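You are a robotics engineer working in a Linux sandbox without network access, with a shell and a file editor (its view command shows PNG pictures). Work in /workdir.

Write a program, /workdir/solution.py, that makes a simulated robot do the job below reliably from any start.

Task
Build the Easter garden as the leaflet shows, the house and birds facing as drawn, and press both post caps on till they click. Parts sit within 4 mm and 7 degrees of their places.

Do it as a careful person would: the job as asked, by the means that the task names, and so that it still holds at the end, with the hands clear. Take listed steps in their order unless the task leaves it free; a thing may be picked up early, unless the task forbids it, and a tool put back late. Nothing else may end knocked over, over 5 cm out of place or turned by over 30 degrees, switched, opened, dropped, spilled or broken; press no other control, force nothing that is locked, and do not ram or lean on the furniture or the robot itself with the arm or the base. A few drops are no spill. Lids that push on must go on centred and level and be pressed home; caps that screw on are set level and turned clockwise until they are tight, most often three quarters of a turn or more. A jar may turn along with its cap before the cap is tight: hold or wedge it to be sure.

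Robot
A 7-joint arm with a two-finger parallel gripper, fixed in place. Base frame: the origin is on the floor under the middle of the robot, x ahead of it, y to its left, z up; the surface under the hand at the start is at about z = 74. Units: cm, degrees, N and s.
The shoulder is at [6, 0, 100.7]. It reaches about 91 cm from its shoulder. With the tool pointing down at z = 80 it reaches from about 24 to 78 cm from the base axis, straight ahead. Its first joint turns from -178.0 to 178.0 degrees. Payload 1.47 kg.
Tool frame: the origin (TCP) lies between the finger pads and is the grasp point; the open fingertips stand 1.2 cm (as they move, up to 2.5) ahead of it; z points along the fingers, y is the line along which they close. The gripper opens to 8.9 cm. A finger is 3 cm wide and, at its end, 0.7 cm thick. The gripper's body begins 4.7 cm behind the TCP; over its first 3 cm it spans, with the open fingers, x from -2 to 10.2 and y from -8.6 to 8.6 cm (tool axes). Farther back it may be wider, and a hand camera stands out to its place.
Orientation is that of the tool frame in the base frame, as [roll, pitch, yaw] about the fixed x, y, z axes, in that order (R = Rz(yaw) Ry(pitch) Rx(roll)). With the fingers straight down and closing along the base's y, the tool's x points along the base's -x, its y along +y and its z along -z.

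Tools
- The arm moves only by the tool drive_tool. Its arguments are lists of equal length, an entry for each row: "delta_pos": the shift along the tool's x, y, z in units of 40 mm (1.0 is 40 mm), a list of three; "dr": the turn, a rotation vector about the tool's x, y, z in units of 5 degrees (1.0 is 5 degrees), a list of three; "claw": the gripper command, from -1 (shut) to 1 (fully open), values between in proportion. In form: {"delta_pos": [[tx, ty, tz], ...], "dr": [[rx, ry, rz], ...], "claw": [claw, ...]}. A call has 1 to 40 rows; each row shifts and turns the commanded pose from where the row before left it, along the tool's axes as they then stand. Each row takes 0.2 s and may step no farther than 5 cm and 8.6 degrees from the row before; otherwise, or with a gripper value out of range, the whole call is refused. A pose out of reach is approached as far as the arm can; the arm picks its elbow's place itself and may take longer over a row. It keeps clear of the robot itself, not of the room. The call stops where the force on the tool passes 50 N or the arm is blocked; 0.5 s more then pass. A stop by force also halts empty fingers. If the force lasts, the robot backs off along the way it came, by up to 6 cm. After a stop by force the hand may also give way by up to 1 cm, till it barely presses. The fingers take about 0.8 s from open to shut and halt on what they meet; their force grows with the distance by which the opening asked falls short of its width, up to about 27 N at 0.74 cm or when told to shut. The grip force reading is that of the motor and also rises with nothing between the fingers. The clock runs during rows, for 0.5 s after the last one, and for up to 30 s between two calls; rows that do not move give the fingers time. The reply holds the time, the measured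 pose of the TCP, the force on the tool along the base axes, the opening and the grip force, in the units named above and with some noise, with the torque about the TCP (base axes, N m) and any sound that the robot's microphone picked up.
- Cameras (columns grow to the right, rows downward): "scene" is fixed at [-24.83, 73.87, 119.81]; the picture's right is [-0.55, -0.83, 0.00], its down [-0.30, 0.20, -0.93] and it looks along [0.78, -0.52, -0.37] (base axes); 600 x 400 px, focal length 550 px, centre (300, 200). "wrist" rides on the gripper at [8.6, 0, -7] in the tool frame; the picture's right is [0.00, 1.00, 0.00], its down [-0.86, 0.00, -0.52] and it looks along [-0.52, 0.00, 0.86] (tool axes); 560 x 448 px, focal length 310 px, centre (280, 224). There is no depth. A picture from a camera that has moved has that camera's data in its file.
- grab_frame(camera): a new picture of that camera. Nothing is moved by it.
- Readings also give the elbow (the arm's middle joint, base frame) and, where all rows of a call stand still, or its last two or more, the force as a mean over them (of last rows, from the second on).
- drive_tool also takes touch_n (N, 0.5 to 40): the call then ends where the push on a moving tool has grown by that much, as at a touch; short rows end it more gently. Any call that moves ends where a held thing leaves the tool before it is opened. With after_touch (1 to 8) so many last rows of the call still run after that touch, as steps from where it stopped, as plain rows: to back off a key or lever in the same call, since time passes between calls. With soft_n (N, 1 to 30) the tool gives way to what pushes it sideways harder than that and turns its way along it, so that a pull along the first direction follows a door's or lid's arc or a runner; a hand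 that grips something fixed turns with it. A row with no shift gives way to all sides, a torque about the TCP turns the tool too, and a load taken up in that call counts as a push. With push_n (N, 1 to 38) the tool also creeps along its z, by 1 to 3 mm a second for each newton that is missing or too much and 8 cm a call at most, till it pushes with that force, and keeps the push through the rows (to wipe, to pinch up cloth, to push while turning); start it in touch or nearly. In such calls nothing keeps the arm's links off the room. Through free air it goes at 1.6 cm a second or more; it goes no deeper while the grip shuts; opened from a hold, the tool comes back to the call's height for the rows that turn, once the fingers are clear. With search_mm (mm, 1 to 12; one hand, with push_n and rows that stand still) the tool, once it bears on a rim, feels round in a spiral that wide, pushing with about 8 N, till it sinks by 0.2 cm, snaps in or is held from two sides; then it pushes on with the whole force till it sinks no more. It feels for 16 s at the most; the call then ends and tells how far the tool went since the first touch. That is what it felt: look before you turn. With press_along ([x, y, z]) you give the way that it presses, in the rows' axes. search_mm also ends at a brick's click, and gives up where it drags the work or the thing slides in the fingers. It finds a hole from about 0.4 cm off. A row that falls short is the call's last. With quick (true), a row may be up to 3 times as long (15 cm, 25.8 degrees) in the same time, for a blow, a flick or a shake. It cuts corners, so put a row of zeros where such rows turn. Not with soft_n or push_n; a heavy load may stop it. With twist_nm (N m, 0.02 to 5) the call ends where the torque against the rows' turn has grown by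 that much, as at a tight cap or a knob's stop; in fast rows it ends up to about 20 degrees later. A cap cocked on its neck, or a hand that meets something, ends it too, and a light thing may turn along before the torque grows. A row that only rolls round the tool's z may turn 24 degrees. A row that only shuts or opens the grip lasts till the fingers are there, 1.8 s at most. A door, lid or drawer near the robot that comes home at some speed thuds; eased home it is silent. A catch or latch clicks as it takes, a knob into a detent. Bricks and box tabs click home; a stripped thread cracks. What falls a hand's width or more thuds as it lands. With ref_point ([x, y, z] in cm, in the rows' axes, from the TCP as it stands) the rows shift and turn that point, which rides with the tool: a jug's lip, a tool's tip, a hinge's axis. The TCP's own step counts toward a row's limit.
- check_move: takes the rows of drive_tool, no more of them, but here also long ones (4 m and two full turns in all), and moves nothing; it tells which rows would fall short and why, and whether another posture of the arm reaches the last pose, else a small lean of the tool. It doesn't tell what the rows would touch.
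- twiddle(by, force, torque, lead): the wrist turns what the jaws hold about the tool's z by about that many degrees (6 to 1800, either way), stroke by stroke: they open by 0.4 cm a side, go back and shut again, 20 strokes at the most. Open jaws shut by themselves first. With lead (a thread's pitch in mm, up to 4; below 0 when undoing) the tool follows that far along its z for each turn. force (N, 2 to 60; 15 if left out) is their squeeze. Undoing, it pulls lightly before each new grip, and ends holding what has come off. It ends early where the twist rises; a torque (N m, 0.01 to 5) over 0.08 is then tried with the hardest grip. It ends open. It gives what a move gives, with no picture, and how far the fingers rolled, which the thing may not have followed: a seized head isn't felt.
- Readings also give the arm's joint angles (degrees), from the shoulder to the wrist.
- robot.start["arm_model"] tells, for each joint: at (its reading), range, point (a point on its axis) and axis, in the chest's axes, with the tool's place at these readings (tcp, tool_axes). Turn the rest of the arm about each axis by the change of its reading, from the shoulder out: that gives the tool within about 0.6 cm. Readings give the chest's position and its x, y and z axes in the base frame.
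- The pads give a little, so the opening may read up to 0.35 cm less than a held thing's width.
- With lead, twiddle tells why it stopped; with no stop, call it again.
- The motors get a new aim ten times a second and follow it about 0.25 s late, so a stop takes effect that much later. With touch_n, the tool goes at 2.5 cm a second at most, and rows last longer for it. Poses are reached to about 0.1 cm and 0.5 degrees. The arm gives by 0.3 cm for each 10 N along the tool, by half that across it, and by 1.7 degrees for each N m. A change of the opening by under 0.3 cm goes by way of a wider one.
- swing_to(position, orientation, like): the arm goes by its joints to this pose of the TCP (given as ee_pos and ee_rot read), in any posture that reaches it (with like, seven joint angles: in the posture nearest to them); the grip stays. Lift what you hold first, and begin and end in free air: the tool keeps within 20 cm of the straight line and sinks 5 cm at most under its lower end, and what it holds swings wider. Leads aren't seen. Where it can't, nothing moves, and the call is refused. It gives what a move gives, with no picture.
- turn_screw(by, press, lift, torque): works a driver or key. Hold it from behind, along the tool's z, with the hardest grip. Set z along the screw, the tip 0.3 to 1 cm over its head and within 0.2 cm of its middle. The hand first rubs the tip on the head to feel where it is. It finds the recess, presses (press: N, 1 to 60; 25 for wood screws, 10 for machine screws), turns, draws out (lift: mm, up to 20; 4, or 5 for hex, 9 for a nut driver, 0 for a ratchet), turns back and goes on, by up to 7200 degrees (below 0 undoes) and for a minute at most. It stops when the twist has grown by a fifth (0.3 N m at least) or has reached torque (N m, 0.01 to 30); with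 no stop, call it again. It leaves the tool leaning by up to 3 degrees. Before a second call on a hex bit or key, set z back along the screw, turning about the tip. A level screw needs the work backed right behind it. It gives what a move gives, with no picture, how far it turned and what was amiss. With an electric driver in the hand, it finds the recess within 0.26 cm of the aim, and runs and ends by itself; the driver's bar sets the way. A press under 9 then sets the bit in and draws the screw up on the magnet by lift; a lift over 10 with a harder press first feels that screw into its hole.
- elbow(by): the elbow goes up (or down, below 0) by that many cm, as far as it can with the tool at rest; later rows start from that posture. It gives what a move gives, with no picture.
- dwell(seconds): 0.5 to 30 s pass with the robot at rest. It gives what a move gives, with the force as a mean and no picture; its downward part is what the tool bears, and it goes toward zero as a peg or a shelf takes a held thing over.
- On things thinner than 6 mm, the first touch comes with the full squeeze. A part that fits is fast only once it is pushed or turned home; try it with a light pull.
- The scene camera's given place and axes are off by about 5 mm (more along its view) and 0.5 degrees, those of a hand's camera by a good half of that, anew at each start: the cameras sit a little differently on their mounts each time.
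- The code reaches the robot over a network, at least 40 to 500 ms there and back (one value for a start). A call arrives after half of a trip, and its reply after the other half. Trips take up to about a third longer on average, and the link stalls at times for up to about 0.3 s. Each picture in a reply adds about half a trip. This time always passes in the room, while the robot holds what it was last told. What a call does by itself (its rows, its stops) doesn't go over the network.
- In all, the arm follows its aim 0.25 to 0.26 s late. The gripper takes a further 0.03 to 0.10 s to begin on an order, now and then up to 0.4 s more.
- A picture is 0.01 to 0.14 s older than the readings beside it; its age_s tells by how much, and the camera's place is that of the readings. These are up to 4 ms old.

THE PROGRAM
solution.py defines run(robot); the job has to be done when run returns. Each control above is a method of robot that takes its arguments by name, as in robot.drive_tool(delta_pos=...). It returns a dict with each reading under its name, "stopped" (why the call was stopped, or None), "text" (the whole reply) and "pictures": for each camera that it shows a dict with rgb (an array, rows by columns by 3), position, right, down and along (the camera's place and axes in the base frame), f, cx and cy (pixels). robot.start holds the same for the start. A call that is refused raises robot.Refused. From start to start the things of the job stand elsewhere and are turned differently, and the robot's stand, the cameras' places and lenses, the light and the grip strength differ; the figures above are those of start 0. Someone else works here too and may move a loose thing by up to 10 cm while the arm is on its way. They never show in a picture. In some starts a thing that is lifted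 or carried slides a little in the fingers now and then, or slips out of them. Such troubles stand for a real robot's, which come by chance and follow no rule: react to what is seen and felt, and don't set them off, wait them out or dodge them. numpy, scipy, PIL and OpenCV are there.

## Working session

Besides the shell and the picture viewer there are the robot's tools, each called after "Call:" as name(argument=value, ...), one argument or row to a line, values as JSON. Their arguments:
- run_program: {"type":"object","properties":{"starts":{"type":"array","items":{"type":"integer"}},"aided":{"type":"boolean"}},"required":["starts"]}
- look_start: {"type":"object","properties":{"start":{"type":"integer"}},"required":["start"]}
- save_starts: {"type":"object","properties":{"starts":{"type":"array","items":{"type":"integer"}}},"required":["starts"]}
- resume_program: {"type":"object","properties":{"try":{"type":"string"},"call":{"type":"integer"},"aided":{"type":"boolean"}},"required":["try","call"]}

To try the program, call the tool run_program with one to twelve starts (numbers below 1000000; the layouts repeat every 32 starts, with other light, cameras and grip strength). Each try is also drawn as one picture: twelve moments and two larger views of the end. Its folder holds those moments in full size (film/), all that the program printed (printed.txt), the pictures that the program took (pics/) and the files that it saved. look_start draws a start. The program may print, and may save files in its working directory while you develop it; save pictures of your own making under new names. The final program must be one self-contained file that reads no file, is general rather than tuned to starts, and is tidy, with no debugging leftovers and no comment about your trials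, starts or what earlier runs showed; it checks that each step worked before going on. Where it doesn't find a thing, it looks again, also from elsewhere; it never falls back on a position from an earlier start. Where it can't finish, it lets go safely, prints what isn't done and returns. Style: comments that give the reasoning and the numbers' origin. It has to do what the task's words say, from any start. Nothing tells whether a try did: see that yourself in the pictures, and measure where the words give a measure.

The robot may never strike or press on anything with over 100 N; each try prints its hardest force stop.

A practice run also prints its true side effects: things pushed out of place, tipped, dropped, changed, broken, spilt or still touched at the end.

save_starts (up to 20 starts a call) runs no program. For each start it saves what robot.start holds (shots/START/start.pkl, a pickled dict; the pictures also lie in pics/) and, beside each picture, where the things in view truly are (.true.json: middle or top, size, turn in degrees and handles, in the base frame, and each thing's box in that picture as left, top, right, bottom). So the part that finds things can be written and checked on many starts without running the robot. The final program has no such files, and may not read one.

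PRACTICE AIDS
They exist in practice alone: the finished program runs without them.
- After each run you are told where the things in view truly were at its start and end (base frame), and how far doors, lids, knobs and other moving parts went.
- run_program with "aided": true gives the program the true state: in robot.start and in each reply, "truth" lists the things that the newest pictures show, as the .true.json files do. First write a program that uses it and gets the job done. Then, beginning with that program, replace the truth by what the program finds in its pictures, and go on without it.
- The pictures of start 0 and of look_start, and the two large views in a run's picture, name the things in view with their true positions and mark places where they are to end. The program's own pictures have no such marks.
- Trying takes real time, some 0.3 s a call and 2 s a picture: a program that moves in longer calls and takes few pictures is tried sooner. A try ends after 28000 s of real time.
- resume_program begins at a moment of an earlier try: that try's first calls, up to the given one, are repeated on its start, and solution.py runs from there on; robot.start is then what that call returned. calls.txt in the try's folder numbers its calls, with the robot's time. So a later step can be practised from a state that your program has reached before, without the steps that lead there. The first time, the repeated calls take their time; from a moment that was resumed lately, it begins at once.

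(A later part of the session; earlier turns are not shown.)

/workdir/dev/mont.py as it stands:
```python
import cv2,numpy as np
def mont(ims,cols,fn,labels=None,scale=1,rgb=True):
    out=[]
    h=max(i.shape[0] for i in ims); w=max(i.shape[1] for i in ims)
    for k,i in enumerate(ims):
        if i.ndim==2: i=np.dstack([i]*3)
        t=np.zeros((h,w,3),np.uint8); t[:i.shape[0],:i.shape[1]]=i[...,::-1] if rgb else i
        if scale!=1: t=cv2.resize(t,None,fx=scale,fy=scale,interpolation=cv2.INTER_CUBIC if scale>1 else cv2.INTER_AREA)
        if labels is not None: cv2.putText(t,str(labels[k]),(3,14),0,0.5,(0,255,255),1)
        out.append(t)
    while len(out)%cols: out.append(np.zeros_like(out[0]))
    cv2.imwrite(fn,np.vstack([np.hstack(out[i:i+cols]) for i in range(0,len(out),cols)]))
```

```bash
cd /workdir; grep -n "" runs/026_start18/log.txt | awk '/==== 18 chick move 4/,/==== 18 chick move 5/' | cut -c1-230 | sed -n 10,80p; ls runs/026_start18 | head -5; ls runs/026_start18/pics | tail -5; cat dev/t51.py
```

```text
279:[ 709   959]     regard -> True foot moved [ 0.01 -0.   -0.02] turn(tool) [-0.4  0.5 -0.6] spin 0.7
280:[ 711   965]       . 3.5 F [0.8, 0.4, 0.2] gap 2.7 foot [ 0.05 -0.05  0.9 ] 0.1 | row 15: TOUCH | 
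281:[ 712   968]       . 3.5 F [0.1, -0.4, -0.1] gap 2.7 foot [ 0.05 -0.05  0.89] 0.1 | row 6: TOUCH | 
282:[ 712   968]     sink -> aim [0. 0.] -0.0 hover [ 0.06 -0.02  1.35] end [ 0.05 -0.05  0.89] 0.1 F [ 0.1 -0.4 -0.1]
283:[ 713   972]       . 7.0 F [-0.3, -0.7, 0.9] gap 2.7 foot [ 0.05 -0.06  0.89] 0.1 | row 8: TOUCH | 
284:[ 713   972]     sink -> HARD aim [ 0.05 -0.05] 0.1 hover [ 0.05 -0.05  0.89] end [ 0.05 -0.06  0.89] 0.1 F [-0.3 -0.7  0.9]
285:[ 716   978]       . 3.5 F [0.3, -0.4, -0.8] gap 2.7 foot [0.04 0.02 0.97] 0.0 | row 14: TOUCH | 
286:[ 717   982]       . 3.5 F [-1.0, -1.2, 1.0] gap 2.7 foot [0.03 0.03 0.97] 0.1 | row 7: TOUCH | 
287:[ 717   982]     sink -> aim [0. 0.] -0.0 hover [0.   0.07 1.39] end [0.03 0.03 0.97] 0.1 F [-1.  -1.2  1. ]
288:[ 718   986]       . 7.0 F [-0.2, -0.4, 0.4] gap 2.7 foot [0.04 0.   0.95] 0.0 | row 8: TOUCH | 
289:[ 718   986]     sink -> HARD aim [0.03 0.03] 0.1 hover [0.03 0.03 0.97] end [0.04 0.   0.95] 0.0 F [-0.2 -0.4  0.4]
290:[ 720   991]       . 3.5 F [0.5, -1.1, 0.0] gap 2.7 foot [ 0.06 -0.03  0.9 ] 0.4 | row 14: TOUCH | 
291:[ 721   993]       . 3.5 F [0.4, -0.3, -0.1] gap 2.7 foot [0.04 0.03 0.95] 0.5 | row 4: TOUCH | 
292:[ 721   993]     sink -> aim [-0.01 -0.01] 0.8 hover [0.01 0.09 1.42] end [0.04 0.03 0.95] 0.5 F [ 0.4 -0.3 -0.1]
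293:[ 722   996]       . 7.0 F [0.2, -1.5, 1.1] gap 2.7 foot [0.04 0.03 0.94] 0.9 | row 7: TOUCH | 
294:[ 722   996]     sink -> HARD aim [0.04 0.03] 0.5 hover [0.04 0.03 0.95] end [0.04 0.03 0.94] 0.9 F [ 0.2 -1.5  1.1]
295:[ 725  1002]       . 3.5 F [0.7, -0.8, 0.4] gap 2.7 foot [ 0.05 -0.02  0.9 ] -0.6 | row 13: TOUCH | 
296:[ 726  1004]       . 3.5 F [1.4, -2.1, 0.9] gap 2.7 foot [ 0.05 -0.02  0.9 ] -0.6 | row 5: TOUCH | 
297:[ 726  1004]     sink -> aim [-0.01 -0.03] -0.6 hover [-0.13 -0.04  1.32] end [ 0.05 -0.02  0.9 ] -0.6 F [ 1.4 -2.1  0.9]
298:[ 727  1008]       . 7.0 F [1.2, -0.8, 0.0] gap 2.7 foot [ 0.05 -0.02  0.89] -0.6 | row 11: TOUCH | 
299:[ 727  1008]     sink -> HARD aim [ 0.05 -0.02] -0.6 hover [ 0.05 -0.02  0.9 ] end [ 0.05 -0.02  0.89] -0.6 F [ 1.2 -0.8  0. ]
300:[ 730  1011]     regard -> True foot moved [ 0.02 -0.   -0.02] turn(tool) [ 0.   0.4 -0.1] spin 0.1
301:[ 732  1016]       . 3.5 F [0.5, 0.1, 0.1] gap 2.7 foot [-0.08 -0.01  1.17] -0.1 | row 13: TOUCH | 
302:[ 732  1016]     sink -> aim [0. 0.] -0.0 hover [-0.09  0.03  1.41] end [-0.08 -0.01  1.17] -0.1 F [0.5 0.1 0.1]
303:[ 734  1022]       . 3.5 F [0.1, 0.0, 0.4] gap 2.7 foot [ 0.05 -0.09  0.86] 0.4 | row 17: TOUCH | 
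304:[ 735  1025]       . 3.5 F [0.9, 0.6, 1.4] gap 2.7 foot [ 0.05 -0.09  0.86] 0.4 | row 6: TOUCH | 
305:[ 735  1025]     sink -> aim [ 0.06 -0.16] 0.6 hover [ 0.02 -0.16  1.35] end [ 0.05 -0.09  0.86] 0.4 F [0.9 0.6 1.4]
306:[ 736  1027]       . 2.5 F [1.7, -0.4, -0.1] gap 2.7 foot [ 0.04 -0.09  0.87] 0.4 | row 3: TOUCH | 
307:[ 737  1028]     held_sideways -> True
308:[ 738  1033]       . 7.0 F [0.7, -0.6, 0.6] gap 2.7 foot [ 0.05 -0.09  0.85] 0.6 | row 10: TOUCH | 
309:[ 738  1033]     sink -> HARD aim [ 0.05 -0.09] 0.4 hover [ 0.04 -0.09  0.87] end [ 0.05 -0.09  0.85] 0.6 F [ 0.7 -0.6  0.6]
310:[ 741  1038]       . 3.5 F [0.0, -0.8, 0.1] gap 2.7 foot [ 0.05 -0.13  1.07] 0.6 | row 14: TOUCH | 
311:[ 742  1042]       . 3.5 F [2.4, 0.6, -0.5] gap 2.7 foot [ 0.02 -0.09  0.96] 0.5 | row 7: TOUCH | 
312:[ 743  1045]       . 3.5 F [0.2, 1.0, 0.2] gap 2.7 foot [ 0.05 -0.11  0.85] 0.5 | row 9: TOUCH | 
313:[ 744  1047]       . 3.5 F [3.8, 1.7, 0.0] gap 2.7 foot [ 0.05 -0.11  0.86] 0.5 | row 2: TOUCH | 
314:[ 744  1047]     sink -> aim [ 0.06 -0.16] 0.6 hover [ 0.07 -0.2   1.38] end [ 0.05 -0.11  0.86] 0.5 F [3.8 1.7 0. ]
315:[ 745  1050]       . 2.5 F [1.5, 0.5, -1.1] gap 2.7 foot [ 0.06 -0.15  0.87] 0.3 | row 8: TOUCH | 
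316:[ 746  1051]       . F [3.2, 0.4, -1.3] gap 2.7 foot [ 0.05 -0.16  0.89] 0.8 |  | 
317:[ 746  1051]     held_sideways -> True
318:[ 747  1056]       . 7.0 F [1.3, 0.6, 2.0] gap 2.7 foot [ 0.07 -0.16  0.8 ] 0.9 | row 13: TOUCH | 
319:[ 748  1060]       . 7.0 F [1.2, -0.1, 1.3] gap 2.7 foot [ 0.08 -0.17  0.79] 1.0 | row 12: TOUCH | 
320:[ 748  1060]     sink -> HARD aim [ 0.03 -0.2 ] 0.5 hover [ 0.05 -0.16  0.89] end [ 0.08 -0.17  0.79] 1.0 F [ 1.2 -0.1  1.3]
321:[ 751  1067]       . 3.5 F [-0.8, -1.0, 0.1] gap 2.7 foot [ 0.07 -0.17  0.82] -0.3 | row 19: TOUCH | 
322:[ 752  1070]       . 3.5 F [0.8, 0.0, 0.5] gap 2.7 foot [ 0.07 -0.17  0.82] -0.3 | row 6: TOUCH | 
323:[ 752  1070]     sink -> aim [ 0.08 -0.1 ] -0.2 hover [-0.01 -0.17  1.38] end [ 0.07 -0.17  0.82] -0.3 F [0.8 0.  0.5]
324:[ 753  1071]       . 2.5 F [0.9, -0.2, 1.3] gap 2.7 foot [ 0.07 -0.17  0.82] -0.3 | row 2: TOUCH | 
325:[ 754  1072]     held_sideways -> True
326:[ 755  1076]       . 7.0 F [0.7, -0.1, 1.5] gap 2.7 foot [ 0.07 -0.18  0.81] -0.3 | row 10: TOUCH | 
327:[ 755  1076]     sink -> HARD aim [ 0.07 -0.17] -0.3 hover [ 0.07 -0.17  0.82] end [ 0.07 -0.18  0.81] -0.3 F [ 0.7 -0.1  1.5]
328:[ 758  1080]     regard -> True foot moved [-0.02 -0.02  0.  ] turn(tool) [ 0.5 -0.6 -0.1] spin -0.3
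329:[ 760  1084]       . 3.5 F [-0.6, -1.0, 0.1] gap 2.7 foot [ 0.03 -0.07  1.02] -0.2 | row 13: TOUCH | 
330:[ 761  1087]       . 3.5 F [0.4, -0.4, -0.4] gap 2.7 foot [ 0.03 -0.05  1.03] -0.2 | row 6: TOUCH | 
331:[ 761  1087]     sink -> aim [0. 0.] -0.0 hover [ 0.   -0.    1.41] end [ 0.03 -0.05  1.03] -0.2 F [ 0.4 -0.4 -0.4]
332:[ 763  1091]       . 3.5 F [-0.4, -0.1, 0.5] gap 2.7 foot [-0.02  0.15  1.13] 0.7 | row 11: TOUCH | 
333:[ 763  1091]     sink -> aim [-0.03  0.06] 0.7 hover [-0.12  0.15  1.35] end [-0.02  0.15  1.13] 0.7 F [-0.4 -0.1  0.5]
334:[ 765  1096]       . 3.5 F [2.4, -0.7, -0.1] gap 2.7 foot [ 0.05 -0.16  0.92] 0.6 | row 15: TOUCH | 
335:[ 766  1099]       . 3.5 F [0.6, -0.4, 1.4] gap 2.7 foot [ 0.09 -0.17  0.81] 0.6 | row 7: TOUCH | 
336:[ 767  1102]       . 3.5 F [1.9, -0.3, 1.1] gap 2.7 foot [ 0.08 -0.16  0.81] 0.6 | row 8: TOUCH | 
337:[ 767  1102]     sink -> aim [ 0.02 -0.14] 0.7 hover [-0.01 -0.21  1.46] end [ 0.08 -0.16  0.81] 0.6 F [ 1.9 -0.3  1.1]
338:[ 768  1104]       . 2.5 F [1.2, 0.3, 0.0] gap 2.7 foot [ 0.09 -0.17  0.82] 0.6 | row 4: TOUCH | 
339:[ 769  1105]     held_sideways -> True
340:[ 770  1109]       . 7.0 F [-0.2, 0.0, 1.6] gap 2.7 foot [ 0.09 -0.17  0.79] 0.8 | row 10: TOUCH | 
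341:[ 770  1109]     sink -> HARD aim [ 0.08 -0.16] 0.6 hover [ 0.09 -0.17  0.82] end [ 0.09 -0.17  0.79] 0.8 F [-0.2  0.   1.6]
342:[ 773  1115]       . 3.5 F [1.2, -0.1, 0.9] gap 2.7 foot [ 0.09 -0.15  0.8 ] 0.6 | row 18: TOUCH | 
343:[ 774  1117]       . 3.5 F [1.0, -0.6, 0.0] gap 2.7 foot [ 0.09 -0.16  0.8 ] 0.6 | row 5: TOUCH | 
344:[ 774  1117]     sink -> aim [ 0.02 -0.14] 0.7 hover [ 0.04 -0.07  1.36] end [ 0.09 -0.16  0.8 ] 0.6 F [ 1.  -0.6  0. ]
345:[ 775  1119]       . 2.5 F [0.7, -0.9, 1.3] gap 2.7 foot [ 0.08 -0.15  0.82] 0.6 | row 4: TOUCH | 
346:[ 776  1120]     held_sideways -> True
347:[ 777  1123]       . 7.0 F [0.1, -1.7, 0.1] gap 2.7 foot [ 0.1  -0.16  0.78] 0.6 | row 8: TOUCH | 
348:[ 778  1126]       . 7.0 F [-0.8, -1.5, 0.0] gap 2.7 foot [ 0.1  -0.16  0.78] 0.6 | row 8: TOUCH | 
349:[ 778  1126]     sink -> HARD aim [ 0.09 -0.16] 0.6 hover [ 0.09 -0.16  0.81] end [ 0.1  -0.16  0.78] 0.6 F [-0.8 -1.5  0. ]
calls.txt
film
film.png
log.txt
pics
988_wrist.png
996_wrist.json
996_wrist.png
999_wrist.json
999_wrist.png
from lib import *
# crops: run, list of (call, kit xyz)
run=sys.argv[1]; P=shots(run); ims=[];lab=[]
for a,b,at in eval(sys.argv[2]):
  for k in P:
    if a<=k<=b:
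        v,W,_,_=shot(run,k,P); ims.append(overlay([],v,4,apply(W.kit,at),36,gamma=.9)); lab.append(str(k))
mont(ims,4,'../v/a.png',lab)
```

```bash
cd /workdir; cat src/g_plan.py
```

```text
# ---------------------------------------------------------------------------------------------
# Planning: room for the hand, routes, viewpoints and grasps
# ---------------------------------------------------------------------------------------------

# Points on a finger and on its knuckle: along the tool's x, outward from the pad, back from the tip.
FINGER = np.array([(x, out, back) for x in np.linspace(-1.5, 1.5, 5)
                   for back, thick in ((0, 0.72), (0.6, 0.9), (1.2, 1.1), (1.9, 1.3), (2.7, 1.4), (3.5, 1.45), (4.3, 1.5))
                   for out in (0, thick)])
KNUCKLE = np.array([(x, out, back) for x in (-1.8, -0.6, 0.6, 1.8)
                    for out, back in ((1, 4.4), (2, 4.4), (2.8, 5.2), (3.6, 6.2), (4.2, 7.4), (4.2, 8.6))])
# Points on the rest of the hand, from the robot's sheet and the scene camera's pictures.
HAND = np.vstack([box((-2.1, 0, 2.1), np.linspace(-5, 5, 7), (-4.7,)),
                  *[box((-half, half), np.linspace(-5, 5, 6), (z,)) for half, z in ((2.6, -7), (3.4, -9.5), (3.9, -12), (3.9, -15))],
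                  lathe([(4.5, -18), (4.8, -21), (5, -24), (5, -28)], sides=10),
                  box((-6, -4), (-1.8, 0, 1.8), (-8, -10.3, -12.5)),  # the block on the back of the hand
                  box((7, 9, 11), (-1.6, 0, 1.6), (-6.2, -10)), box((5.5,), (0,), (-10.5,))])  # the camera
CAMERA_PLACE = np.array([8.6, 0, -7])


def both_sides(points, gaps):
    """Finger points in the tool's frame for each of the gaps."""
    gaps = np.reshape(gaps, (-1, 1))
    x, y, z = np.broadcast_arrays(points[:, 0], gaps / 2 + points[:, 1], fingertip(gaps) - points[:, 2])
    return np.concatenate([np.stack([x, y, z], -1), np.stack([x, -y, z], -1)], 1)


def carried(tools, points):
    return np.float32(points) @ np.float32(tools[:, :3, :3].transpose(0, 2, 1)) + np.float32(tools[:, None, :3, 3])


def headroom(relief, tools, points, margin):
    """For each tool pose, how high the lowest of the points stays over all that is within `margin` of it."""
    placed = carried(tools, points)
    return (placed[..., 2] - relief.at(placed, margin)).min(1)


def raised(relief, tool, load):
    """The tool's pose, lifted until all the points that ride with it are well clear of everything."""
    return shifted(tool, max(0.0, 2.0 - headroom(relief, tool[None], load, 2.0)[0]) * UP)


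def room(relief, tools, gaps):
    """The free width (cm, in steps) beside the fingers at each tool pose; below 0 where the hand doesn't fit."""
    free, gaps = np.full(len(tools), -1.0), np.broadcast_to(gaps, len(tools))
    left = np.nonzero(headroom(relief, tools, HAND, 1.2) > 0.6)[0]
    left = left[headroom(relief, tools[left], both_sides(KNUCKLE, gaps[left]), 0.5) > 0.3]
    for margin in (0.0, 0.2, 0.4, 0.7):
        left = left[headroom(relief, tools[left], both_sides(FINGER, gaps[left]), margin) > 0.1]
        free[left] = margin
        if margin == 0.2:  # more counts only where the rest of the hand has room to spare as well
            left = left[headroom(relief, tools[left], HAND, 2.0) > 1.0]
    return free


def cramp(free):
    """The cost of so little room."""
    return np.interp(free, (0, 0.2, 0.4, 0.7), (6, 2.5, 0.8, 0))


def along_tool(tools, distance):
    moved = np.array(tools)
    moved[..., :3, 3] += np.reshape(distance, np.shape(distance) + (1,)) * moved[..., :3, 2]
    return moved


def approach_to(tools):
    """The hand comes straight down by 3 cm, and goes the last 3 cm along the fingers."""
    above = along_tool(tools, -3.0)
    above[..., 2, 3] += 3
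    return above


class Router:
    """Postures and swings that keep the arm, the hand and what it holds off everything."""

    DETOURS = ((0, 0), (4, 0), (8, 0), (4, 8), (12, 5), (8, 15), (20, 10), (14, 24), (6, -8))  # cm up and drawn in

    def __init__(self, kinematics):
        self.kinematics = kinematics

    def arm_clear(self, relief, q):
        """Whether the wrist and forearm stay off the table's things, and the hand off the robot."""
        tools, joints, _ = self.kinematics.forward(q)
        wrist, elbow, shoulder = joints[:, 5], joints[:, 3], self.kinematics.shoulder
        links = np.stack([wrist, 0.7 * wrist + 0.3 * elbow, 0.4 * wrist + 0.6 * elbow], 1)
        clear = (links[..., 2] - relief.at(links, 6.0)).min(1) > 6  # these links are up to 6 cm in radius
        hand = np.concatenate([carried(tools, HAND[::3]), wrist[:, None]], 1)
        for a, b, radius in ((shoulder - 30 * UP, shoulder, 12.0), (shoulder, elbow, 12.0), (elbow, links[:, 1], 7.0)):
            a, b = (np.broadcast_to(end, wrist.shape)[:, None] for end in (a, b))
            share = np.clip(((hand - a) * (b - a)).sum(-1) / ((b - a) ** 2).sum(-1), 0, 1)
            clear &= np.linalg.norm(hand - a - share[..., None] * (b - a), axis=-1).min(1) > radius
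        return clear

    def postures(self, relief, tools, seeds=None):
        q, reached = self.kinematics.inverse(tools, seeds)
        return q, reached & self.arm_clear(relief, q)

    def in_reach(self, tools):
        """A quick first test: the flange's place lies in the shell that the arm can reach."""
        distance = np.linalg.norm(along_tool(tools, -24.7)[..., :3, 3] - self.kinematics.shoulder, axis=-1)
        return (distance > 17) & (distance < 73)

    def route(self, relief, q0, T0, T1, load, refusals=0):
        """The plainest list of swings (a pose and a posture each) from T0 to T1, both in free air; or None.

        A swing goes straight in the joints and may sag, so it is tried higher, in more pieces, and
        drawn in toward the robot, away from the leaflet. `load` holds all points that ride with the tool.
        Each time that the robot has refused a swing, the wider detours come first.
        """
        (qa,), _ = self.kinematics.inverse(T0, q0)
        (qb,), reached = self.postures(relief, T1)
        least = min(1.2, headroom(relief, T0[None], load, 1.5)[0] - 0.2)
        detours = np.roll(self.DETOURS, -2 * refusals, axis=0) if reached[0] else ()
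        for (lift, back), pieces in itertools.product(detours, (2, 4) if refusals else (1, 2, 4)):
            q = np.linspace(qa, qb, pieces + 1)
            tools = self.kinematics.forward(q)[0]
            tools[1:-1, 2, 3] = np.maximum(tools[1:-1, 2, 3], max(T0[2, 3], T1[2, 3]))
            tools[:, :3, 3] += lift * UP + back * unit((self.kinematics.shoulder - tools[:, :3, 3]) * [1, 1, 0])
            q, good = self.kinematics.inverse(tools, q)
            swings = [*zip(tools, q), (T1, qb)] if lift or back else [*zip(tools[1:-1], q[1:-1]), (T1, qb)]
            starts = [qa] + [posture for _, posture in swings]
            if good.all() and all(self.swing_clear(relief, a, b, load, least) for a, b in zip(starts, starts[1:])):
                return swings
        return None

    def swing_clear(self, relief, qa, qb, load, least):
        path = np.linspace(qa, qb, 4 + int(np.abs(qb - qa).max() / 3))
        tools = self.kinematics.forward(path)[0]
        heights = tools[:, 2, 3]
        return (heights.min() > heights[[0, -1]].min() - 3 and headroom(relief, tools, load, 1.5).min() > least
                and self.arm_clear(relief, path[2:]).all())

    def viewpoints(self, arm, relief, screens, points, load, distances, count, slant):
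        """Tool poses from which the camera sees the points well, from sides as far apart as may be."""
        target = points.mean(0)
        outward = unit((target - self.kinematics.shoulder) * [1, 1, 0])
        sights = [-UP] + [turn(UP, a) @ outward * np.sin(s) - UP * np.cos(s) for s in np.radians([20, 35, 50]) for a in range(0, 360, 30)]
        tools, along, cost = [], [], []
        for sight, (rank, distance) in itertools.product(sights, enumerate(distances)):
            covered = hidden(screens, target - distance * sight, points, 0.3).mean()
            for a in range(0, 360, 90):
                tools.append(arm.looking(target, sight, distance, turn(UP, a) @ outward, 10))
                along.append(sight)
                cost.append(8 * covered + 1.5 * rank + ((angle(sight, -UP) - slant) / 25) ** 2)
        tools, along, cost = np.array(tools), np.array(along), np.array(cost)
        keep = self.in_reach(tools) & (headroom(relief, tools, load, 2.0) > 2)
        if not keep.any():
            return []
        tools, along, cost = tools[keep], along[keep], cost[keep]
        q, good = self.postures(relief, tools)
        cost, chosen, last = np.where(good, cost + strain_of(q), np.inf), [], arm.q
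        while len(chosen) < count and np.isfinite(cost.min()):
            best = (cost + np.abs(q - last).max(1) / 90).argmin()
            chosen.append(tools[best])
            apart, last = angle(along, along[best]), q[best]
            cost = np.where(apart < 10, np.inf, cost + 8 * np.maximum(0, 1 - apart / 55))
        return chosen


# Where the fingers may close on each part: the point midway between the pads, the closing
# direction (None: any way across the part's axis), the width there, and a cost for lesser holds.
HOLDS = {
    POST: [((0, 0, z), axis, 1.6, cost) for z, cost in ((3.2, 0), (4.0, 0.3)) for axis in (X_AXIS, Y_AXIS)],
    PICKET: [((0, y, z), axis, width, cost) for z in (4.2, 5.6)
             for y, axis, width, cost in ((0, Y_AXIS, 0.5, 0), (-0.24, X_AXIS, 1.8, 0.5), (0.24, X_AXIS, 1.8, 0.5))],
    RAIL: [((x, 0, z), Y_AXIS, 1.7, abs(x) / 3) for x in (0, -3.4, 3.4) for z in (0.25, 0.55)] + [((0, 0, 0.4), UP, 0.8, 3)],
    CAP: [((0, 0, 0.95), None, 2.02, 0)],
    HOUSE: [((0, 0, z), axis, width, 0) for z in (3.4, 4.6) for axis, width in ((X_AXIS, 4.8), (Y_AXIS, 4.0))],
    ROOF: [((0, 0, 1.2), Y_AXIS, 4.8, 0), ((0, 0, 0.2), X_AXIS, 6.2, 3)],
    HEN: [((0, 0, 2.75), Y_AXIS, 2.6, 0), ((0.18, 0, 4.6), X_AXIS, 4.88, 3), ((0, 0, 2.75), X_AXIS, 3.98, 3)],
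    CHICK: [((0, 0, 2.28), None, 2.9, 0)],
    EGG: [((0, 0, 2.49), None, 2.6, 0)],
    **{tulip: [((0, 0, 6.0), None, 2.15, 0), ((0, 0, 3.2), None, 0.6, 1)] for tulip in TULIPS.values()},
}
# Flat pads don't square a round body, so the camera has to see how its peg or stem stands.
FOOT_IN_SIGHT = {CHICK: 1.0, EGG: 2.0, **{tulip: 0.4 for tulip in TULIPS.values()}}


class Grasps:
    """Ways to hold a part: the tool's poses in its frame, the fingers' gap when shut and open, and costs.

    `blind` is a further cost, for setting the part into a hole when the camera can't see its foot.
    """

    PLAY = 0.4  # cm between each open finger and the part
    # Where the hold lies on the pads: from their middle line and back from the tip. The corners reach flat things.
    ON_PADS = [*itertools.product((-0.9, -0.45, 0, 0.45, 0.9), (0.4, 0.6, 0.9, 1.4, 2.2)), (-1.25, 0.25), (1.25, 0.25)]

    def __init__(self, tools, width, opening, cost, blind=0.0, rough=False):
        self.tools, self.width, self.opening, self.cost, self.blind = map(np.array, (tools, width, opening, cost, blind))
        self.rough = rough

    @classmethod
    def on(cls, model, T):
        """All that suit a part which lies as it does at T."""
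        up = T[2, :3]
        standing = abs(up[2]) > 0.8
        leans = range(-70, 71, 10 if standing else 4)  # to stand a part up, the hand has few degrees to spare at either end
        found = []
        for centre, axis, width, cost in HOLDS[model]:
            if axis is not None:
                axes = [axis, -axis]
            else:  # a standing part is taken from any side, a lying one with the fingers about level
                level = unit(np.cross(UP, up) + 1e-6 * X_AXIS)
                axes = [turn(UP, a) @ level for a in (np.arange(0, 360, 15) if standing else (0, 20, -20, 180, 160, 200))]
            for y in (a for a in axes if abs(a @ up) < 0.65):
                down = unit(y * (y @ up) - up)
                found += [(*centre, *y, *down, lean, *on_pads, width, cost) for lean in leans for on_pads in cls.ON_PADS]
        found = np.reshape(found, (-1, 14))
        centre, y, down, (lean, x, depth, width, cost) = found[:, :3], found[:, 3:6], found[:, 6:9], found[:, 9:].T
        z = down * np.cos(np.radians(lean))[:, None] + np.cross(y, down) * np.sin(np.radians(lean))[:, None]
        tools = np.tile(np.eye(4), (len(found), 1, 1))
        tools[:, :3, :3] = np.stack([np.cross(y, z), y, z], -1)
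        tip = fingertip(width)
        tools[:, :3, 3] = centre - x[:, None] * tools[:, :3, 0] - (tip - depth)[:, None] * z
        seen = (np.float32(model.skin) - np.float32(tools[:, None, :3, 3])) @ np.float32(tools[:, :3, :3])
        ahead, aside = seen[..., 2] - np.float32(tip[:, None]), np.abs(seen[..., 0])
        pinched, passed = ((np.abs(seen[..., 1]) * ((aside < 1.5 + slack) & (ahead < slack))).max(1) for slack in (0.15, 0.4))
        # Nothing wider than the hold may come between the pads, and nothing may reach the palm.
        fits = (pinched < width / 2 + 0.09) & (np.where(aside < 12, seen[..., 2], 0).min(1) > -3.9)
        opening = np.minimum(2 * (np.maximum(passed, width / 2) + cls.PLAY), Arm.WIDEST)
        cost = cost + 1.2 * x ** 2 + np.interp(depth, (0.25, 0.4, 0.6, 0.9, 1.4, 2.2), (9, 4, 1.2, 0.3, 0, 0.1))
        sight = angle(tools[:, :3, :3] @ CAMERA_PLACE + tools[:, :3, 3], UP)
        blind = FOOT_IN_SIGHT.get(model, 0) * np.interp(sight, (30, 45, 55), (6, 2, 0))
        return cls(tools[fits], width[fits], opening[fits], cost[fits], blind[fits])

    @classmethod
    def anyhow(cls, model, T, relief, router, rng):
        """Rough pinches from any side, good enough to fetch a part out of a tight or far spot.

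        The part turns to suit the pads as they shut. It stays between them unless it is much wider
        just outside them than inside; their friction holds on a slope of 30 degrees.
        """
        R = Rotation.random(300000, rng).as_matrix()
        R[::2, :, 1] = rng.choice(np.vstack([T[:3, :3].T, -T[:3, :3].T]), len(R) // 2)  # half of them close along its own axes
        R[:, :, 0] = unit(np.cross(R[:, :, 1], R[:, :, 2]))
        R[:, :, 2] = np.cross(R[:, :, 0], R[:, :, 1])
        R = R[(R[:, 2, 2] < -0.3) & (np.abs(R[:, 2, 1]) < 0.5)]
        skin = apply(T, model.skin)
        tips = np.tile(np.eye(4), (len(R), 1, 1))  # frames between the fingertips
        tips[:, :3, :3] = R
        tips[:, :3, 3] = rng.choice(skin, len(R)) + rng.uniform(-1.4, 1.4, (len(R), 1)) * R[:, :, 0] + 1.5 * R[:, :, 2]
        tools = along_tool(tips, -2.5)
        tips = tips[router.in_reach(tools) & (headroom(relief, tools, HAND[::3], 1.2) > -1.5)][:8000]

        def between(slack):
            """The part's width between pads that are so much larger, and how far off centre it is there."""
            on_pads = (np.abs(seen[..., 0]) < 1.5 + slack) & (seen[..., 2] < slack)
            low, high = np.where(on_pads, seen[..., 1], 9).min(1), np.where(on_pads, seen[..., 1], -9).max(1)
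            return np.clip(high - low, 0, Arm.WIDEST), (low + high) / 2

        for last in (False, False, True):  # the fingers are centred on it, and raised until they stand on nothing
            seen = (np.float32(skin) - np.float32(tips[:, None, :3, 3])) @ np.float32(tips[:, :3, :3])
            (width, _), (outer, off) = between(0), between(0.3)
            opening = np.minimum(outer + 2 * (cls.PLAY + last * np.abs(off)), Arm.WIDEST)
            if not last:
                tips[:, :3, 3] += off[:, None] * tips[:, :3, 1]
                tools = along_tool(tips, -fingertip(width))
                tips[:, 2, 3] += np.maximum(0, 0.15 - np.min([headroom(relief, tools, both_sides(FINGER, gaps), 0.2) for gaps in (width, opening)], 0))
        slope = (outer - between(-0.15)[0]) / 0.9
        shallow = sum(1 - between(-inset)[0] / (outer + 0.01) for inset in (0.3, 0.6))  # the share of it that only the pads' rims hold
        off_palm = seen[..., 2].min(1, where=np.abs(seen[..., 0]) < 12, initial=0) > -5.5
        fits = (slope < 0.6) & (width > 0.45) & (outer < Arm.WIDEST - 0.6) & (np.abs(off) < 0.4) & off_palm
        every = cls(inv(T) @ along_tool(tips, -fingertip(width)), width, opening, 6 * slope + 2.5 * shallow)
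        best = np.argsort(every.cost + every.costs_at(relief, router, T, fits, 0.7))[:min(400, fits.sum())]
        best = best[fits[best]]
        return cls(every.tools[best], width[best], opening[best], every.cost[best], rough=True)

    def costs_at(self, relief, router, T, among, lean_weight):
        """What it costs to have the hand at each grasp with the part at T (inf where it can't be)."""
        cost = np.full(len(self.tools), np.inf)
        tools = T @ self.tools
        lean = angle(tools[:, :3, 2], -UP)
        among = np.nonzero(among & (lean < 85) & router.in_reach(tools))[0]
        free = room(relief, tools[among], self.opening[among])
        for back, gaps in ((0, self.width), (1.5, self.opening), (3, self.opening)):
            among, free = among[free >= 0], free[free >= 0]
            free = np.minimum(free, room(relief, along_tool(tools[among], -back), gaps[among]))
        cost[among[free >= 0]] = (cramp(free) + lean_weight * (lean[among] / 45) ** 2)[free >= 0]
        return cost

    def costs_in(self, seat, relief, router, among):
        """The same for a seat. In the kit's own stands and on the mat the part may drop the last 0.5 cm, should the fingers touch first."""
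        cost = self.costs_at(relief, router, seat.T, among, 1.5)
        if seat.carrier.model in (HOLDERS, MAT):
            cost = np.minimum(cost, 2.5 + self.costs_at(relief, router, shifted(seat.T, 0.5 * UP), among & (cost > 2.5), 1.5))
        return cost + seat.cost + self.blind * (seat.depth > 0)


class Move:
    """A grasp and the seat to which it takes the part. `risk` is the share of the cost that lies in picking it up."""

    def __init__(self, grasps, k, seat, seats, cost, risk):
        self.tool, self.width, self.opening, self.rough = grasps.tools[k], grasps.width[k], grasps.opening[k], grasps.rough
        self.seat, self.seats, self.cost, self.risk = seat, seats, cost, risk  # any of the `seats` would do


def plan_move(grasps, T, seats, relief, router):
    """The cheapest move of a part from T (None: it is in the hand) to one of the seats, or None."""
    picking = grasps.cost + (0 if T is None else grasps.costs_at(relief, router, T, np.isfinite(grasps.cost), 0.7))
    if not seats or not np.isfinite(picking).any():
        return None
    goals = np.array([seat.T for seat in seats])
    costs = np.array([picking + grasps.costs_in(seat, relief, router, np.isfinite(picking)) for seat in seats])
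    order = np.argsort(costs, axis=None)[:np.isfinite(costs).sum()]
    which, ks = np.unravel_index(order, costs.shape)
    # Grasps that differ only in where they meet the pads stand or fall together, so keep the best of each.
    _, first = np.unique(np.c_[which, grasps.tools[ks, :3, :3].reshape(-1, 9).round(2)], axis=0, return_index=True)
    first = np.sort(first)[:900]
    for batch in np.array_split(first, len(first) // 100 + 1) if len(first) else ():
        ends = [goals[which[batch]]] if T is None else [T, goals[which[batch]]]
        tools = np.vstack([end @ grasps.tools[ks[batch]] for end in ends])
        q, good = router.postures(relief, approach_to(tools))
        q, reached = router.postures(relief, tools, q)
        strain = np.where(good & reached, strain_of(q), np.inf).reshape(len(ends), -1).sum(0)
        total = costs[which[batch], ks[batch]] + strain
        if np.isfinite(total.min()):
            best = batch[total.argmin()]
            return Move(grasps, ks[best], seats[which[best]], seats, total.min(), picking[ks[best]])
    return None


def strain_of(q):
    """A cost for postures that are twisted, folded tight or nearly stretched, where small moves go badly."""
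    return ((q[:, 2] / 60) ** 2 + 0.3 * (q[:, 4] / 90) ** 2 + 0.3 * (q[:, 6] / 160) ** 4
            + (np.maximum(q[:, 3] - 155, 0) / 10) ** 2 + (np.maximum(45 - q[:, 3], 0) / 15) ** 2)
```

```bash
cd /workdir/dev; sed -n 1,60p lib.py; ls ../runs/026_start18/pics | grep png | sort -n | tr '\n' ' ' | cut -c1-3000 | tail -c 900
```

```text
import glob,os,pickle,time,sys,json
_src=os.environ.get('SRC') or os.path.join(os.path.dirname(os.path.abspath(__file__)),'..','src')
for _f in sorted(glob.glob(_src+'/*.py')): exec(compile(open(_f).read(),_f,'exec'))
from mont import mont
np.set_printoptions(precision=3,suppress=True,linewidth=200)
def overlay(things,v,S=2,at=None,half=None,gamma=.75,col=(0,255,255),others=()):
    if at is None: M=np.array([[S,0,(S-1)/2],[0,S,(S-1)/2]]); size=tuple((v.size*S).astype(int))
    else: c=v.pixels(at); M=np.array([[S,0,half*S-S*c[0]],[0,S,half*S-S*c[1]]]); size=(int(2*half*S),)*2
    im=cv2.warpAffine(v.rgb,M,size,flags=cv2.INTER_CUBIC); im=(255*(im/255.)**gamma).astype(np.uint8)
    for m,T in things:
        p,n=outline(m,T,v,others)
        for q in v.pixels(apply(T,p))@M[:,:2].T+M[:,2]: cv2.circle(im,tuple(np.round(q).astype(int)),1 if S>2 else 0,col,-1)
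    return im
def views_of(run,mount=None):
    mount=np.eye(4) if mount is None else mount; L=pickle.load(open(f'/workdir/runs/{run}/log.pkl','rb'))
    out=[]
    for l in L:
        v=View(l['pic'],mount,l['T'],l['gap']) if l['cam']=='wrist' else View(l['pic'],np.eye(4)); v.tag=l.get('tag'); v.truth=l.get('truth'); v.cam=l['cam']; out.append(v)
    return out
def yaw(T): return np.degrees(np.arctan2(T[1,0],T[0,0]))
def cal_views(run):
    K,m=pickle.load(open(f'/workdir/runs/{run}/cal.pkl','rb')); return K,views_of(run,m)
def topview(vs,K,z=0,S=8,U=(-58,58),W=(-16,52),grid=10):
    u,w=np.meshgrid(np.arange(U[0],U[1],1/S),np.arange(W[1],W[0],-1/S)); X=apply(K,np.stack([u,w,u*0+z],-1)); best=np.full(u.shape,1e9); im=np.zeros(u.shape+(3,),np.uint8)
    for v in vs:
        p=v.pixels(X); d=np.linalg.norm((X-v.T[:3,3])[...,:2],axis=-1)/(v.T[2,3]-74); ok=v.shows(p,1)&(d<best); best[ok]=d[ok]
        im[ok]=cv2.remap(v.rgb,p.astype(np.float32),None,cv2.INTER_LINEAR)[ok]
    for k in range(-60,60,grid):
        if U[0]<k<U[1]: im[::5,int((k-U[0])*S)]=255; cv2.putText(im,str(k),(int((k-U[0])*S),im.shape[0]-3),0,.4,(255,255,0))
        if W[0]<k<W[1]: im[int((W[1]-k)*S),::5]=255; cv2.putText(im,str(k),(2,int((W[1]-k)*S)),0,.4,(255,255,0))
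    return im
def shape_fit(fn,par,free,items,dof=(),reaches=(5,3,2,1.5),sig=.5):
    """items: list of [T,views]; fits shared shape parameters and each item's pose"""
    par=dict(par); par0=dict(par); E=np.eye(6)[list(dof)]; nd=len(dof)
    def pts(raw,key):
        k,i,j,t=key; P=[np.asarray(r[0],float) for r in raw]; off=np.cumsum([0]+[len(p) for p in P]); P=np.vstack(P); return P[off[k]+i]*(1-t)[:,None]+P[off[k]+j]*t[:,None]
    for reach in reaches:
        m=Model(*fn(**par)); own=np.concatenate([[k]*len(s.ends) for k,s in enumerate(m.solids)]); ends=np.vstack([s.ends for s in m.solids]); D=[]
        for n,(T,vs) in enumerate(items):
            for mt in match(m,T,vs,reach):
                a,d=m.edges[:,0],m.edges[:,1]-m.edges[:,0]; t=((mt[1][:,None]-a)*d).sum(-1)/(d*d).sum(-1); e=np.linalg.norm(a+np.clip(t,0,1)[...,None]*d-mt[1][:,None],axis=-1).argmin(1)
                D.append((n,mt,(own[e],ends[e,0],ends[e,1],t[np.arange(len(e)),e])))
        def un(x): return {**par,**dict(zip(free,x))},[nudged(T,x[len(free)+n*nd:len(free)+n*nd+nd]@E if nd else np.zeros(6),T[:3,3]) for n,(T,_) in enumerate(items)]
        def res(x):
            p,Ts=un(x); raw=fn(**p)
            return np.concatenate([misses(Ts[n],mt[0],pts(raw,key),mt[2],mt[3])*mt[4] for n,mt,key in D]+[[(p[k]-par0[k])/sig for k in free]])
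        s=least_squares(res,np.r_[[par[k] for k in free],np.zeros(nd*len(items))],loss='cauchy',f_scale=max(.3,reach/5),max_nfev=12)
        par,Ts=un(s.x)
        for it,T in zip(items,Ts): it[0]=T
    print(fn.__name__,'med',np.median(np.abs(s.fun)).round(2),{k:round(float(par[k]),3) for k in free}); return par
import inspect
def defaults(fn): return {k:p.default for k,p in inspect.signature(fn).parameters.items()}
def labels(v,things,step=1):
    yy,xx=np.mgrid[:448:step,:560:step]; rays=v.rays(np.c_[xx.ravel(),yy.ravel()]); best=np.full(len(rays),np.inf); lab=np.full(len(rays),'',object)
    for m,T in things:
        d,k=cast(m.solids,apply(inv(T),v.T[:3,3]),rays@T[:3,:3]); w=d<best; best[w]=d[w]; lab[w]=m.paints[k[w]]
    return lab.reshape(xx.shape)
def truth_of(s):
    out={}
    for f in glob.glob(f'/workdir/shots/{s%32}/pics/*.true.json'):
g 696_wrist.png 698_wrist.png 701_wrist.png 709_wrist.png 720_wrist.png 722_wrist.png 724_wrist.png 728_wrist.png 738_wrist.png 740_wrist.png 742_wrist.png 744_wrist.png 746_wrist.png 748_wrist.png 752_wrist.png 762_wrist.png 765_wrist.png 787_wrist.png 815_wrist.png 851_wrist.png 861_wrist.png 863_wrist.png 866_wrist.png 870_wrist.png 880_wrist.png 883_wrist.png 902_wrist.png 905_wrist.png 908_wrist.png 911_wrist.png 915_wrist.png 924_wrist.png 927_wrist.png 940_wrist.png 942_wrist.png 944_wrist.png 945_wrist.png 947_wrist.png 949_wrist.png 952_wrist.png 956_wrist.png 966_wrist.png 976_wrist.png 978_wrist.png 981_wrist.png 988_wrist.png 996_wrist.png 999_wrist.png 1016_wrist.png 1035_wrist.png 1059_wrist.png 1066_wrist.png 1068_wrist.png 1070_wrist.png 1073_wrist.png 1081_wrist.png 1083_wrist.png 1086_wrist.png 1096_wrist.png 1099_wrist.png 1101_wrist.png 1103_wrist.png 1105_wrist.png 
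```

```bash
cd /workdir/dev; sed -n 60,120p lib.py; cat hooks.py | head -120
```

```text
    for f in glob.glob(f'/workdir/shots/{s%32}/pics/*.true.json'):
        for t in json.load(open(f))['things']: out[(t['name'],*t['centre'])]=t
    return list(out.values())
TNAMES={'hen house':HOUSE,'hen house roof':ROOF,'wooden hen':HEN,'peg chick':CHICK,'garden egg':EGG,'post cap':CAP,'fence picket':PICKET,'fence post':POST,'fence rail':RAIL}
def vs_truth(m,T,truth):
    c=apply(T,m.middle); cand=[t for t in truth if TNAMES.get(t['name'])is m or ('tulip' in t['name'] and m in TULIPS.values())]
    cand=[t for t in cand if np.linalg.norm(t['centre']-c)<4]
    tilt=angle(T[:3,2],UP)
    if not cand: return f'tilt {tilt:.0f}'
    t=min(cand,key=lambda t:np.linalg.norm(t['centre']-c)); per=360/len(m.symmetries)
    y=yaw(T)+90*(m is CHICK) if not m.round else np.degrees(np.arctan2(T[1,2],T[0,2]))+90
    if m.round: per=360
    return f"d {np.round(c-t['centre'],2)} tilt {tilt:.0f}/{t['tilt']} dyaw {(y-t['yaw']+per/2)%per-per/2:.1f}"
ALL = [MAT, HOLDERS, PLATE, LEAFLET, POST, PICKET, RAIL, CAP, HOUSE, ROOF, HEN, CHICK, EGG, *TULIPS.values()]
def runpath(run):
    r,_,s=str(run).partition('s'); return glob.glob(f'/workdir/runs/{int(r):03d}_start{s or "*"}')[0]
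def shots(run):
    L=pickle.load(open(runpath(run)+'/pics.pkl','rb')); F=sorted((f for f in glob.glob(runpath(run)+'/pics/*.png') if '/000_' not in f),key=lambda f:int(os.path.basename(f).split('_')[0]))
    J=[np.array(json.load(open(f[:-3]+'json'))['position']) for f in F]
    for p in L: p['file']=F[int(np.argmin([np.abs(j-p['pic']['position']).sum() for j in J]))]
    return {p['call']:p for p in L}
def shot(run,call,P=None,off=0):
    """view, world, held part (or None), record"""
    p=(P or shots(run))[call]; f=p['file']
    pic=dict(p['pic'],rgb=cv2.imread(f)[...,::-1]); v=View(pic,p['mount'].copy(),p['T'],p['gap']) if p['cam']=='wrist' else View(pic,np.eye(4))
    s=p['snap']
    if s is None: return v,None,None,p
    W=World.__new__(World); th=[Thing(n,ALL[k],T) for n,k,T,c in s['things']]; W.mat,W.holders,W.plate,W.leaflet=th[:4]; W.parts=th[4:]; W.tint=s['tint']
    for t,(n,k,T,c) in zip(th,s['things']): t.carrier={'plate':W.plate,'holders':W.holders,None:None}[c]
    W.ground=W.relief(W.leaflet,*W.parts); p['held']=s['held']
    return v,W,(None if s['part'] is None else W.parts[s['part']]),p


# ---- development hooks ----
import pickle, time, os, traceback, re, copy
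np.set_printoptions(precision=2, suppress=True, linewidth=220)
LOG = open(globals().get('LOGNAME', 'log.txt'), 'w'); T0 = time.time(); STATE = dict(calls=0, depth=0, job=None, pics=[])
ALL = [MAT, HOLDERS, PLATE, LEAFLET, POST, PICKET, RAIL, CAP, HOUSE, ROOF, HEN, CHICK, EGG, *TULIPS.values()]
def log(*a):
    LOG.write(f"[{STATE['calls']:4d} {time.time()-T0:5.0f}] " + '  ' * STATE['depth'] + ' '.join(map(str, a)) + '\n'); LOG.flush()
class Pk(pickle.Pickler):
    def persistent_id(self, o):
        if isinstance(o, Model): return ALL.index(o)
        if isinstance(o, Relief): return 'relief'
        if isinstance(o, type) and o in (World, Thing, Seat, Kinematics, Step): return o.__name__
class Un(pickle.Unpickler):
    def persistent_load(self, i): return None if i == 'relief' else globals()[i] if isinstance(i, str) else ALL[i]
def kitp(T, m=None):
    w = STATE['job'].world; A = inv(w.kit) @ T
    return f"{apply(A, m.middle) if m else A[:3,3]} tilt {angle(A[:3,2],UP):.0f} yaw {np.degrees(np.arctan2(A[1,0],A[0,0])):.0f}"
def snap(job):
    w = job.world
    return None if w is None else dict(things=[(t.name, ALL.index(t.model), t.T, None if t.carrier is None else t.carrier.name) for t in (w.mat, w.holders, w.plate, w.leaflet, *w.parts)],
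                                       tint=w.tint, held=job.held if job.part else None, part=job.part and w.parts.index(job.part))
class Spy:
    def __init__(s, r): s.r = r; s.start = r.start; s.Refused = r.Refused
    def __getattr__(s, n):
        f = getattr(s.r, n)
        def g(**k):
            STATE['calls'] += 1
            try: o = f(**k)
            except s.r.Refused as e: log('REFUSED', n, e); raise
            job = STATE['job']
            if n == 'grab_frame':
                if job: STATE['pics'].append(dict(call=STATE['calls'], cam=k['camera'], pic={a: b for a, b in o['pictures'][k['camera']].items() if a != 'rgb'}, T=camera_pose(o['pictures'][k['camera']]) @ inv(job.arm.camera), gap=job.arm.gap, mount=job.arm.mount.copy(), snap=snap(job), truth=o.get('truth')))
            else:
                extra = [l for l in o['text'].split('\n') if l and not re.match(r'(time|ee_pos|ee_rot|force|torque|finger_gap|grasp_force|joint angles|elbow|chest|joints allow|stopped in)', l) and not (l.startswith('mean force') and 'push_n' not in k)]
                opts = {a: b for a, b in k.items() if a in ('touch_n', 'push_n', 'search_mm')}
                if extra or o['stopped'] or np.linalg.norm(o['force']) > 3 or STATE.get('verbose'):
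                    h = ''
                    if STATE.get('seat') and job.part: 
                        F = inv(STATE['seat'].T) @ pose(o['ee_pos'], Rotation.from_euler('xyz', o['ee_rot'], degrees=True).as_matrix()) @ job.held
                        h = 'foot %s %.1f' % (F[:3, 3], np.degrees(np.arctan2(F[1, 0], F[0, 0])))
                    log('.', *opts.values(), 'F', o['force'], 'gap', o['finger_gap'], h, '|', (o['stopped'] or '').replace('stopped in ', '').replace('the force on the tool changed by as much as was asked', 'TOUCH').split(';')[0][:90], '|', ' '.join(extra)[:200])
            return o
        return g
def wrap(cls, name, before=None, after=None):
    f = getattr(cls, name)
    def g(self, *a, **k):
        if before:
            t = before(self, *a, **k)
            if t: log(name, t)
        STATE['depth'] += 1
        try: r = f(self, *a, **k)
        except Setback as e: log('SETBACK in', name, e); raise
        finally: STATE['depth'] -= 1
        if after:
            t = after(self, r, *a, **k)
            if t: log(name, '->', t)
        return r
    setattr(cls, name, g)
def sight(s): return f"sup {s.support:.2f} paint {s.paint:.1f} area {s.area:.1f} merit {s.merit:.1f}"
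def movetxt(job, part, pl):
    if not pl: return 'NONE'
    m = pl; K = job.world.kit; a, b = inv(K) @ part.T @ m.tool, inv(K) @ m.seat.T @ m.tool
    return f"{'ROUGH ' * m.rough}to {m.seat.carrier.name} {kitp(m.seat.T)} cost {m.cost:.1f} risk {m.risk:.1f} w {m.width:.2f} open {m.opening:.1f} lean {angle(a[:3,2],-UP):.0f}/{angle(b[:3,2],-UP):.0f} cam {a[:3,0].round(1)} {b[:3,0].round(1)} tcp {m.tool[:3,3]}"
def reg_before(job, c, *a, **k): STATE['washeld'] = job.held
def reg(job, r, c, *a, **k):
    H, H0 = job.held, STATE['washeld']; e = difference(H, H0, np.zeros(3))
    return f"{r} foot moved {e[:3]} turn(tool) {np.degrees(e[3:]).round(1)} spin {np.degrees(e[3:]) @ H0[:3,2]:.1f}"
def save_state(job, name):
    with open(name, 'wb') as f:
        Pk(f).dump(dict(calls=STATE['calls'], world=job.world, steps=job.steps, clicks=job.arm.clicks, kin=job.arm.kinematics, mount=job.arm.mount, camera=job.arm.camera, aim=job.arm.aim, asked=job.arm.asked_gap, q=job.arm.q))
    pickle.dump(STATE['pics'], open('pics.pkl', 'wb'))
def step_before(job, step):
    if not STATE.get('mock'): save_state(job, f"state{STATE['calls']:04d}.pkl")
    return f"==== {step.index} {NAMES[step.model]} move {step.moves}"
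def ins_before(job, seat): STATE['seat'] = seat; STATE['verbose'] = VERBOSE
def ins_after(job, r, seat): STATE['seat'] = None; STATE['verbose'] = False
def track_before(job, c, v): STATE['was'] = c.T
def track_after(job, r, c, v):
    e = difference(c.T, STATE['was'], c.model.middle)
    if not r or np.abs(e[:2]).max() > 0.06 or abs(e[5]) > 0.004: return f"{c.name} {r} {e[:2]} {np.degrees(e[5]):.2f}"
def sink_before(job, seat, force):
    F = inv(seat.T) @ job.arm.T @ job.held; A = inv(seat.T) @ job.arm.aim @ job.held
    STATE['hover'] = f"aim {A[:2,3]} {np.degrees(np.arctan2(A[1,0],A[0,0])):.1f} hover {F[:3,3]}"
def sink_after(job, r, seat, force):
    F = inv(seat.T) @ job.arm.T @ job.held
    return f"{'HARD ' * (force > 4)}{STATE['hover']} end {F[:3,3]} {np.degrees(np.arctan2(F[1,0],F[0,0])):.1f} F {job.arm.force}"
_steps = leaflet_steps
def leaflet_steps():
    s = _steps()
    for k, x in enumerate(s): x.index = k
    return [s[k] for k in STEPS] if STEPS is not None else s
def hook_all():
    wrap(Builder, 'work_on', step_before)
    wrap(Builder, 'plan', None, lambda j, r, p, s: movetxt(j, p, r))
    wrap(Builder, 'plan_aside', None, lambda j, r, p: movetxt(j, p, r))
    wrap(Builder, 'clear_away', lambda j, p: p.name)
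    wrap(Builder, 'make_room', lambda j, p: p.name)
    wrap(Builder, 'inspect', lambda j: 'all')
    wrap(Builder, 'recover', lambda j: 'holding' if j.part else None)
    wrap(Scout, 'identify', None, lambda j, r, p, *a, **k: f"{p.name} " + (kitp(p.T, p.model) + ' ' + sight(r) if r else 'NONE'))
    wrap(Scout, 'search', lambda j, p, *a: p.name)
    wrap(Scout, 'track', track_before, track_after)
    wrap(Scout, 'get_bearings', None, lambda j, r: f"kit {j.world.kit[:3,3]} mount {j.arm.mount[:3,3]} leaflet {kitp(j.world.leaflet.T)}")
    wrap(Fitter, 'pick', None, lambda j, r, p, m, v: f"gap {j.arm.gap} of {m.width} off {(j.held @ m.tool)[:3,3]}")
    wrap(Fitter, 'last_look', lambda j, p, v: STATE.update(wasp=p.T), lambda j, r, p, v: f"{difference(p.T, STATE['wasp'], p.model.middle)[:3]}")
    wrap(Fitter, 'regard', reg_before, reg)
    wrap(Fitter, 'replan', lambda j, *a: 'now')
    wrap(Fitter, 'insert', ins_before, ins_after)
    wrap(Fitter, 'sink', sink_before, sink_after)
    wrap(Fitter, 'held_sideways', None, lambda j, r: str(r))
    wrap(Fitter, 'standing', None, lambda j, r, p, s, v: f"{p.name} {r if r is None else round(r,2)} n{len(v)} {difference(p.T, s.T, p.model.middle)[:3]} turn {differ(p.model, p.T, s.T)[1]:.1f}")
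    wrap(Fitter, 'faces_right', None, lambda j, r, p, s: str(r))
    wrap(Fitter, 'press', lambda j, p, f: f"{p.name} {f}")
def load_job(robot, path):
    st = Un(open(path, 'rb')).load(); job = Builder.__new__(Builder); arm = Arm.__new__(Arm)
    arm.robot, arm.kinematics, arm.mount, arm.camera, arm.aim, arm.asked_gap, arm.clicks = robot, st['kin'], st['mount'], st['camera'], st['aim'], st['asked'], 0
    arm.read(robot.start); arm.clicks = st.get('clicks', 0)
    job.robot, job.arm, job.rng, job.router, job.world, job.part, job.held = robot, arm, np.random.default_rng(0), Router(arm.kinematics), st['world'], None, None
```

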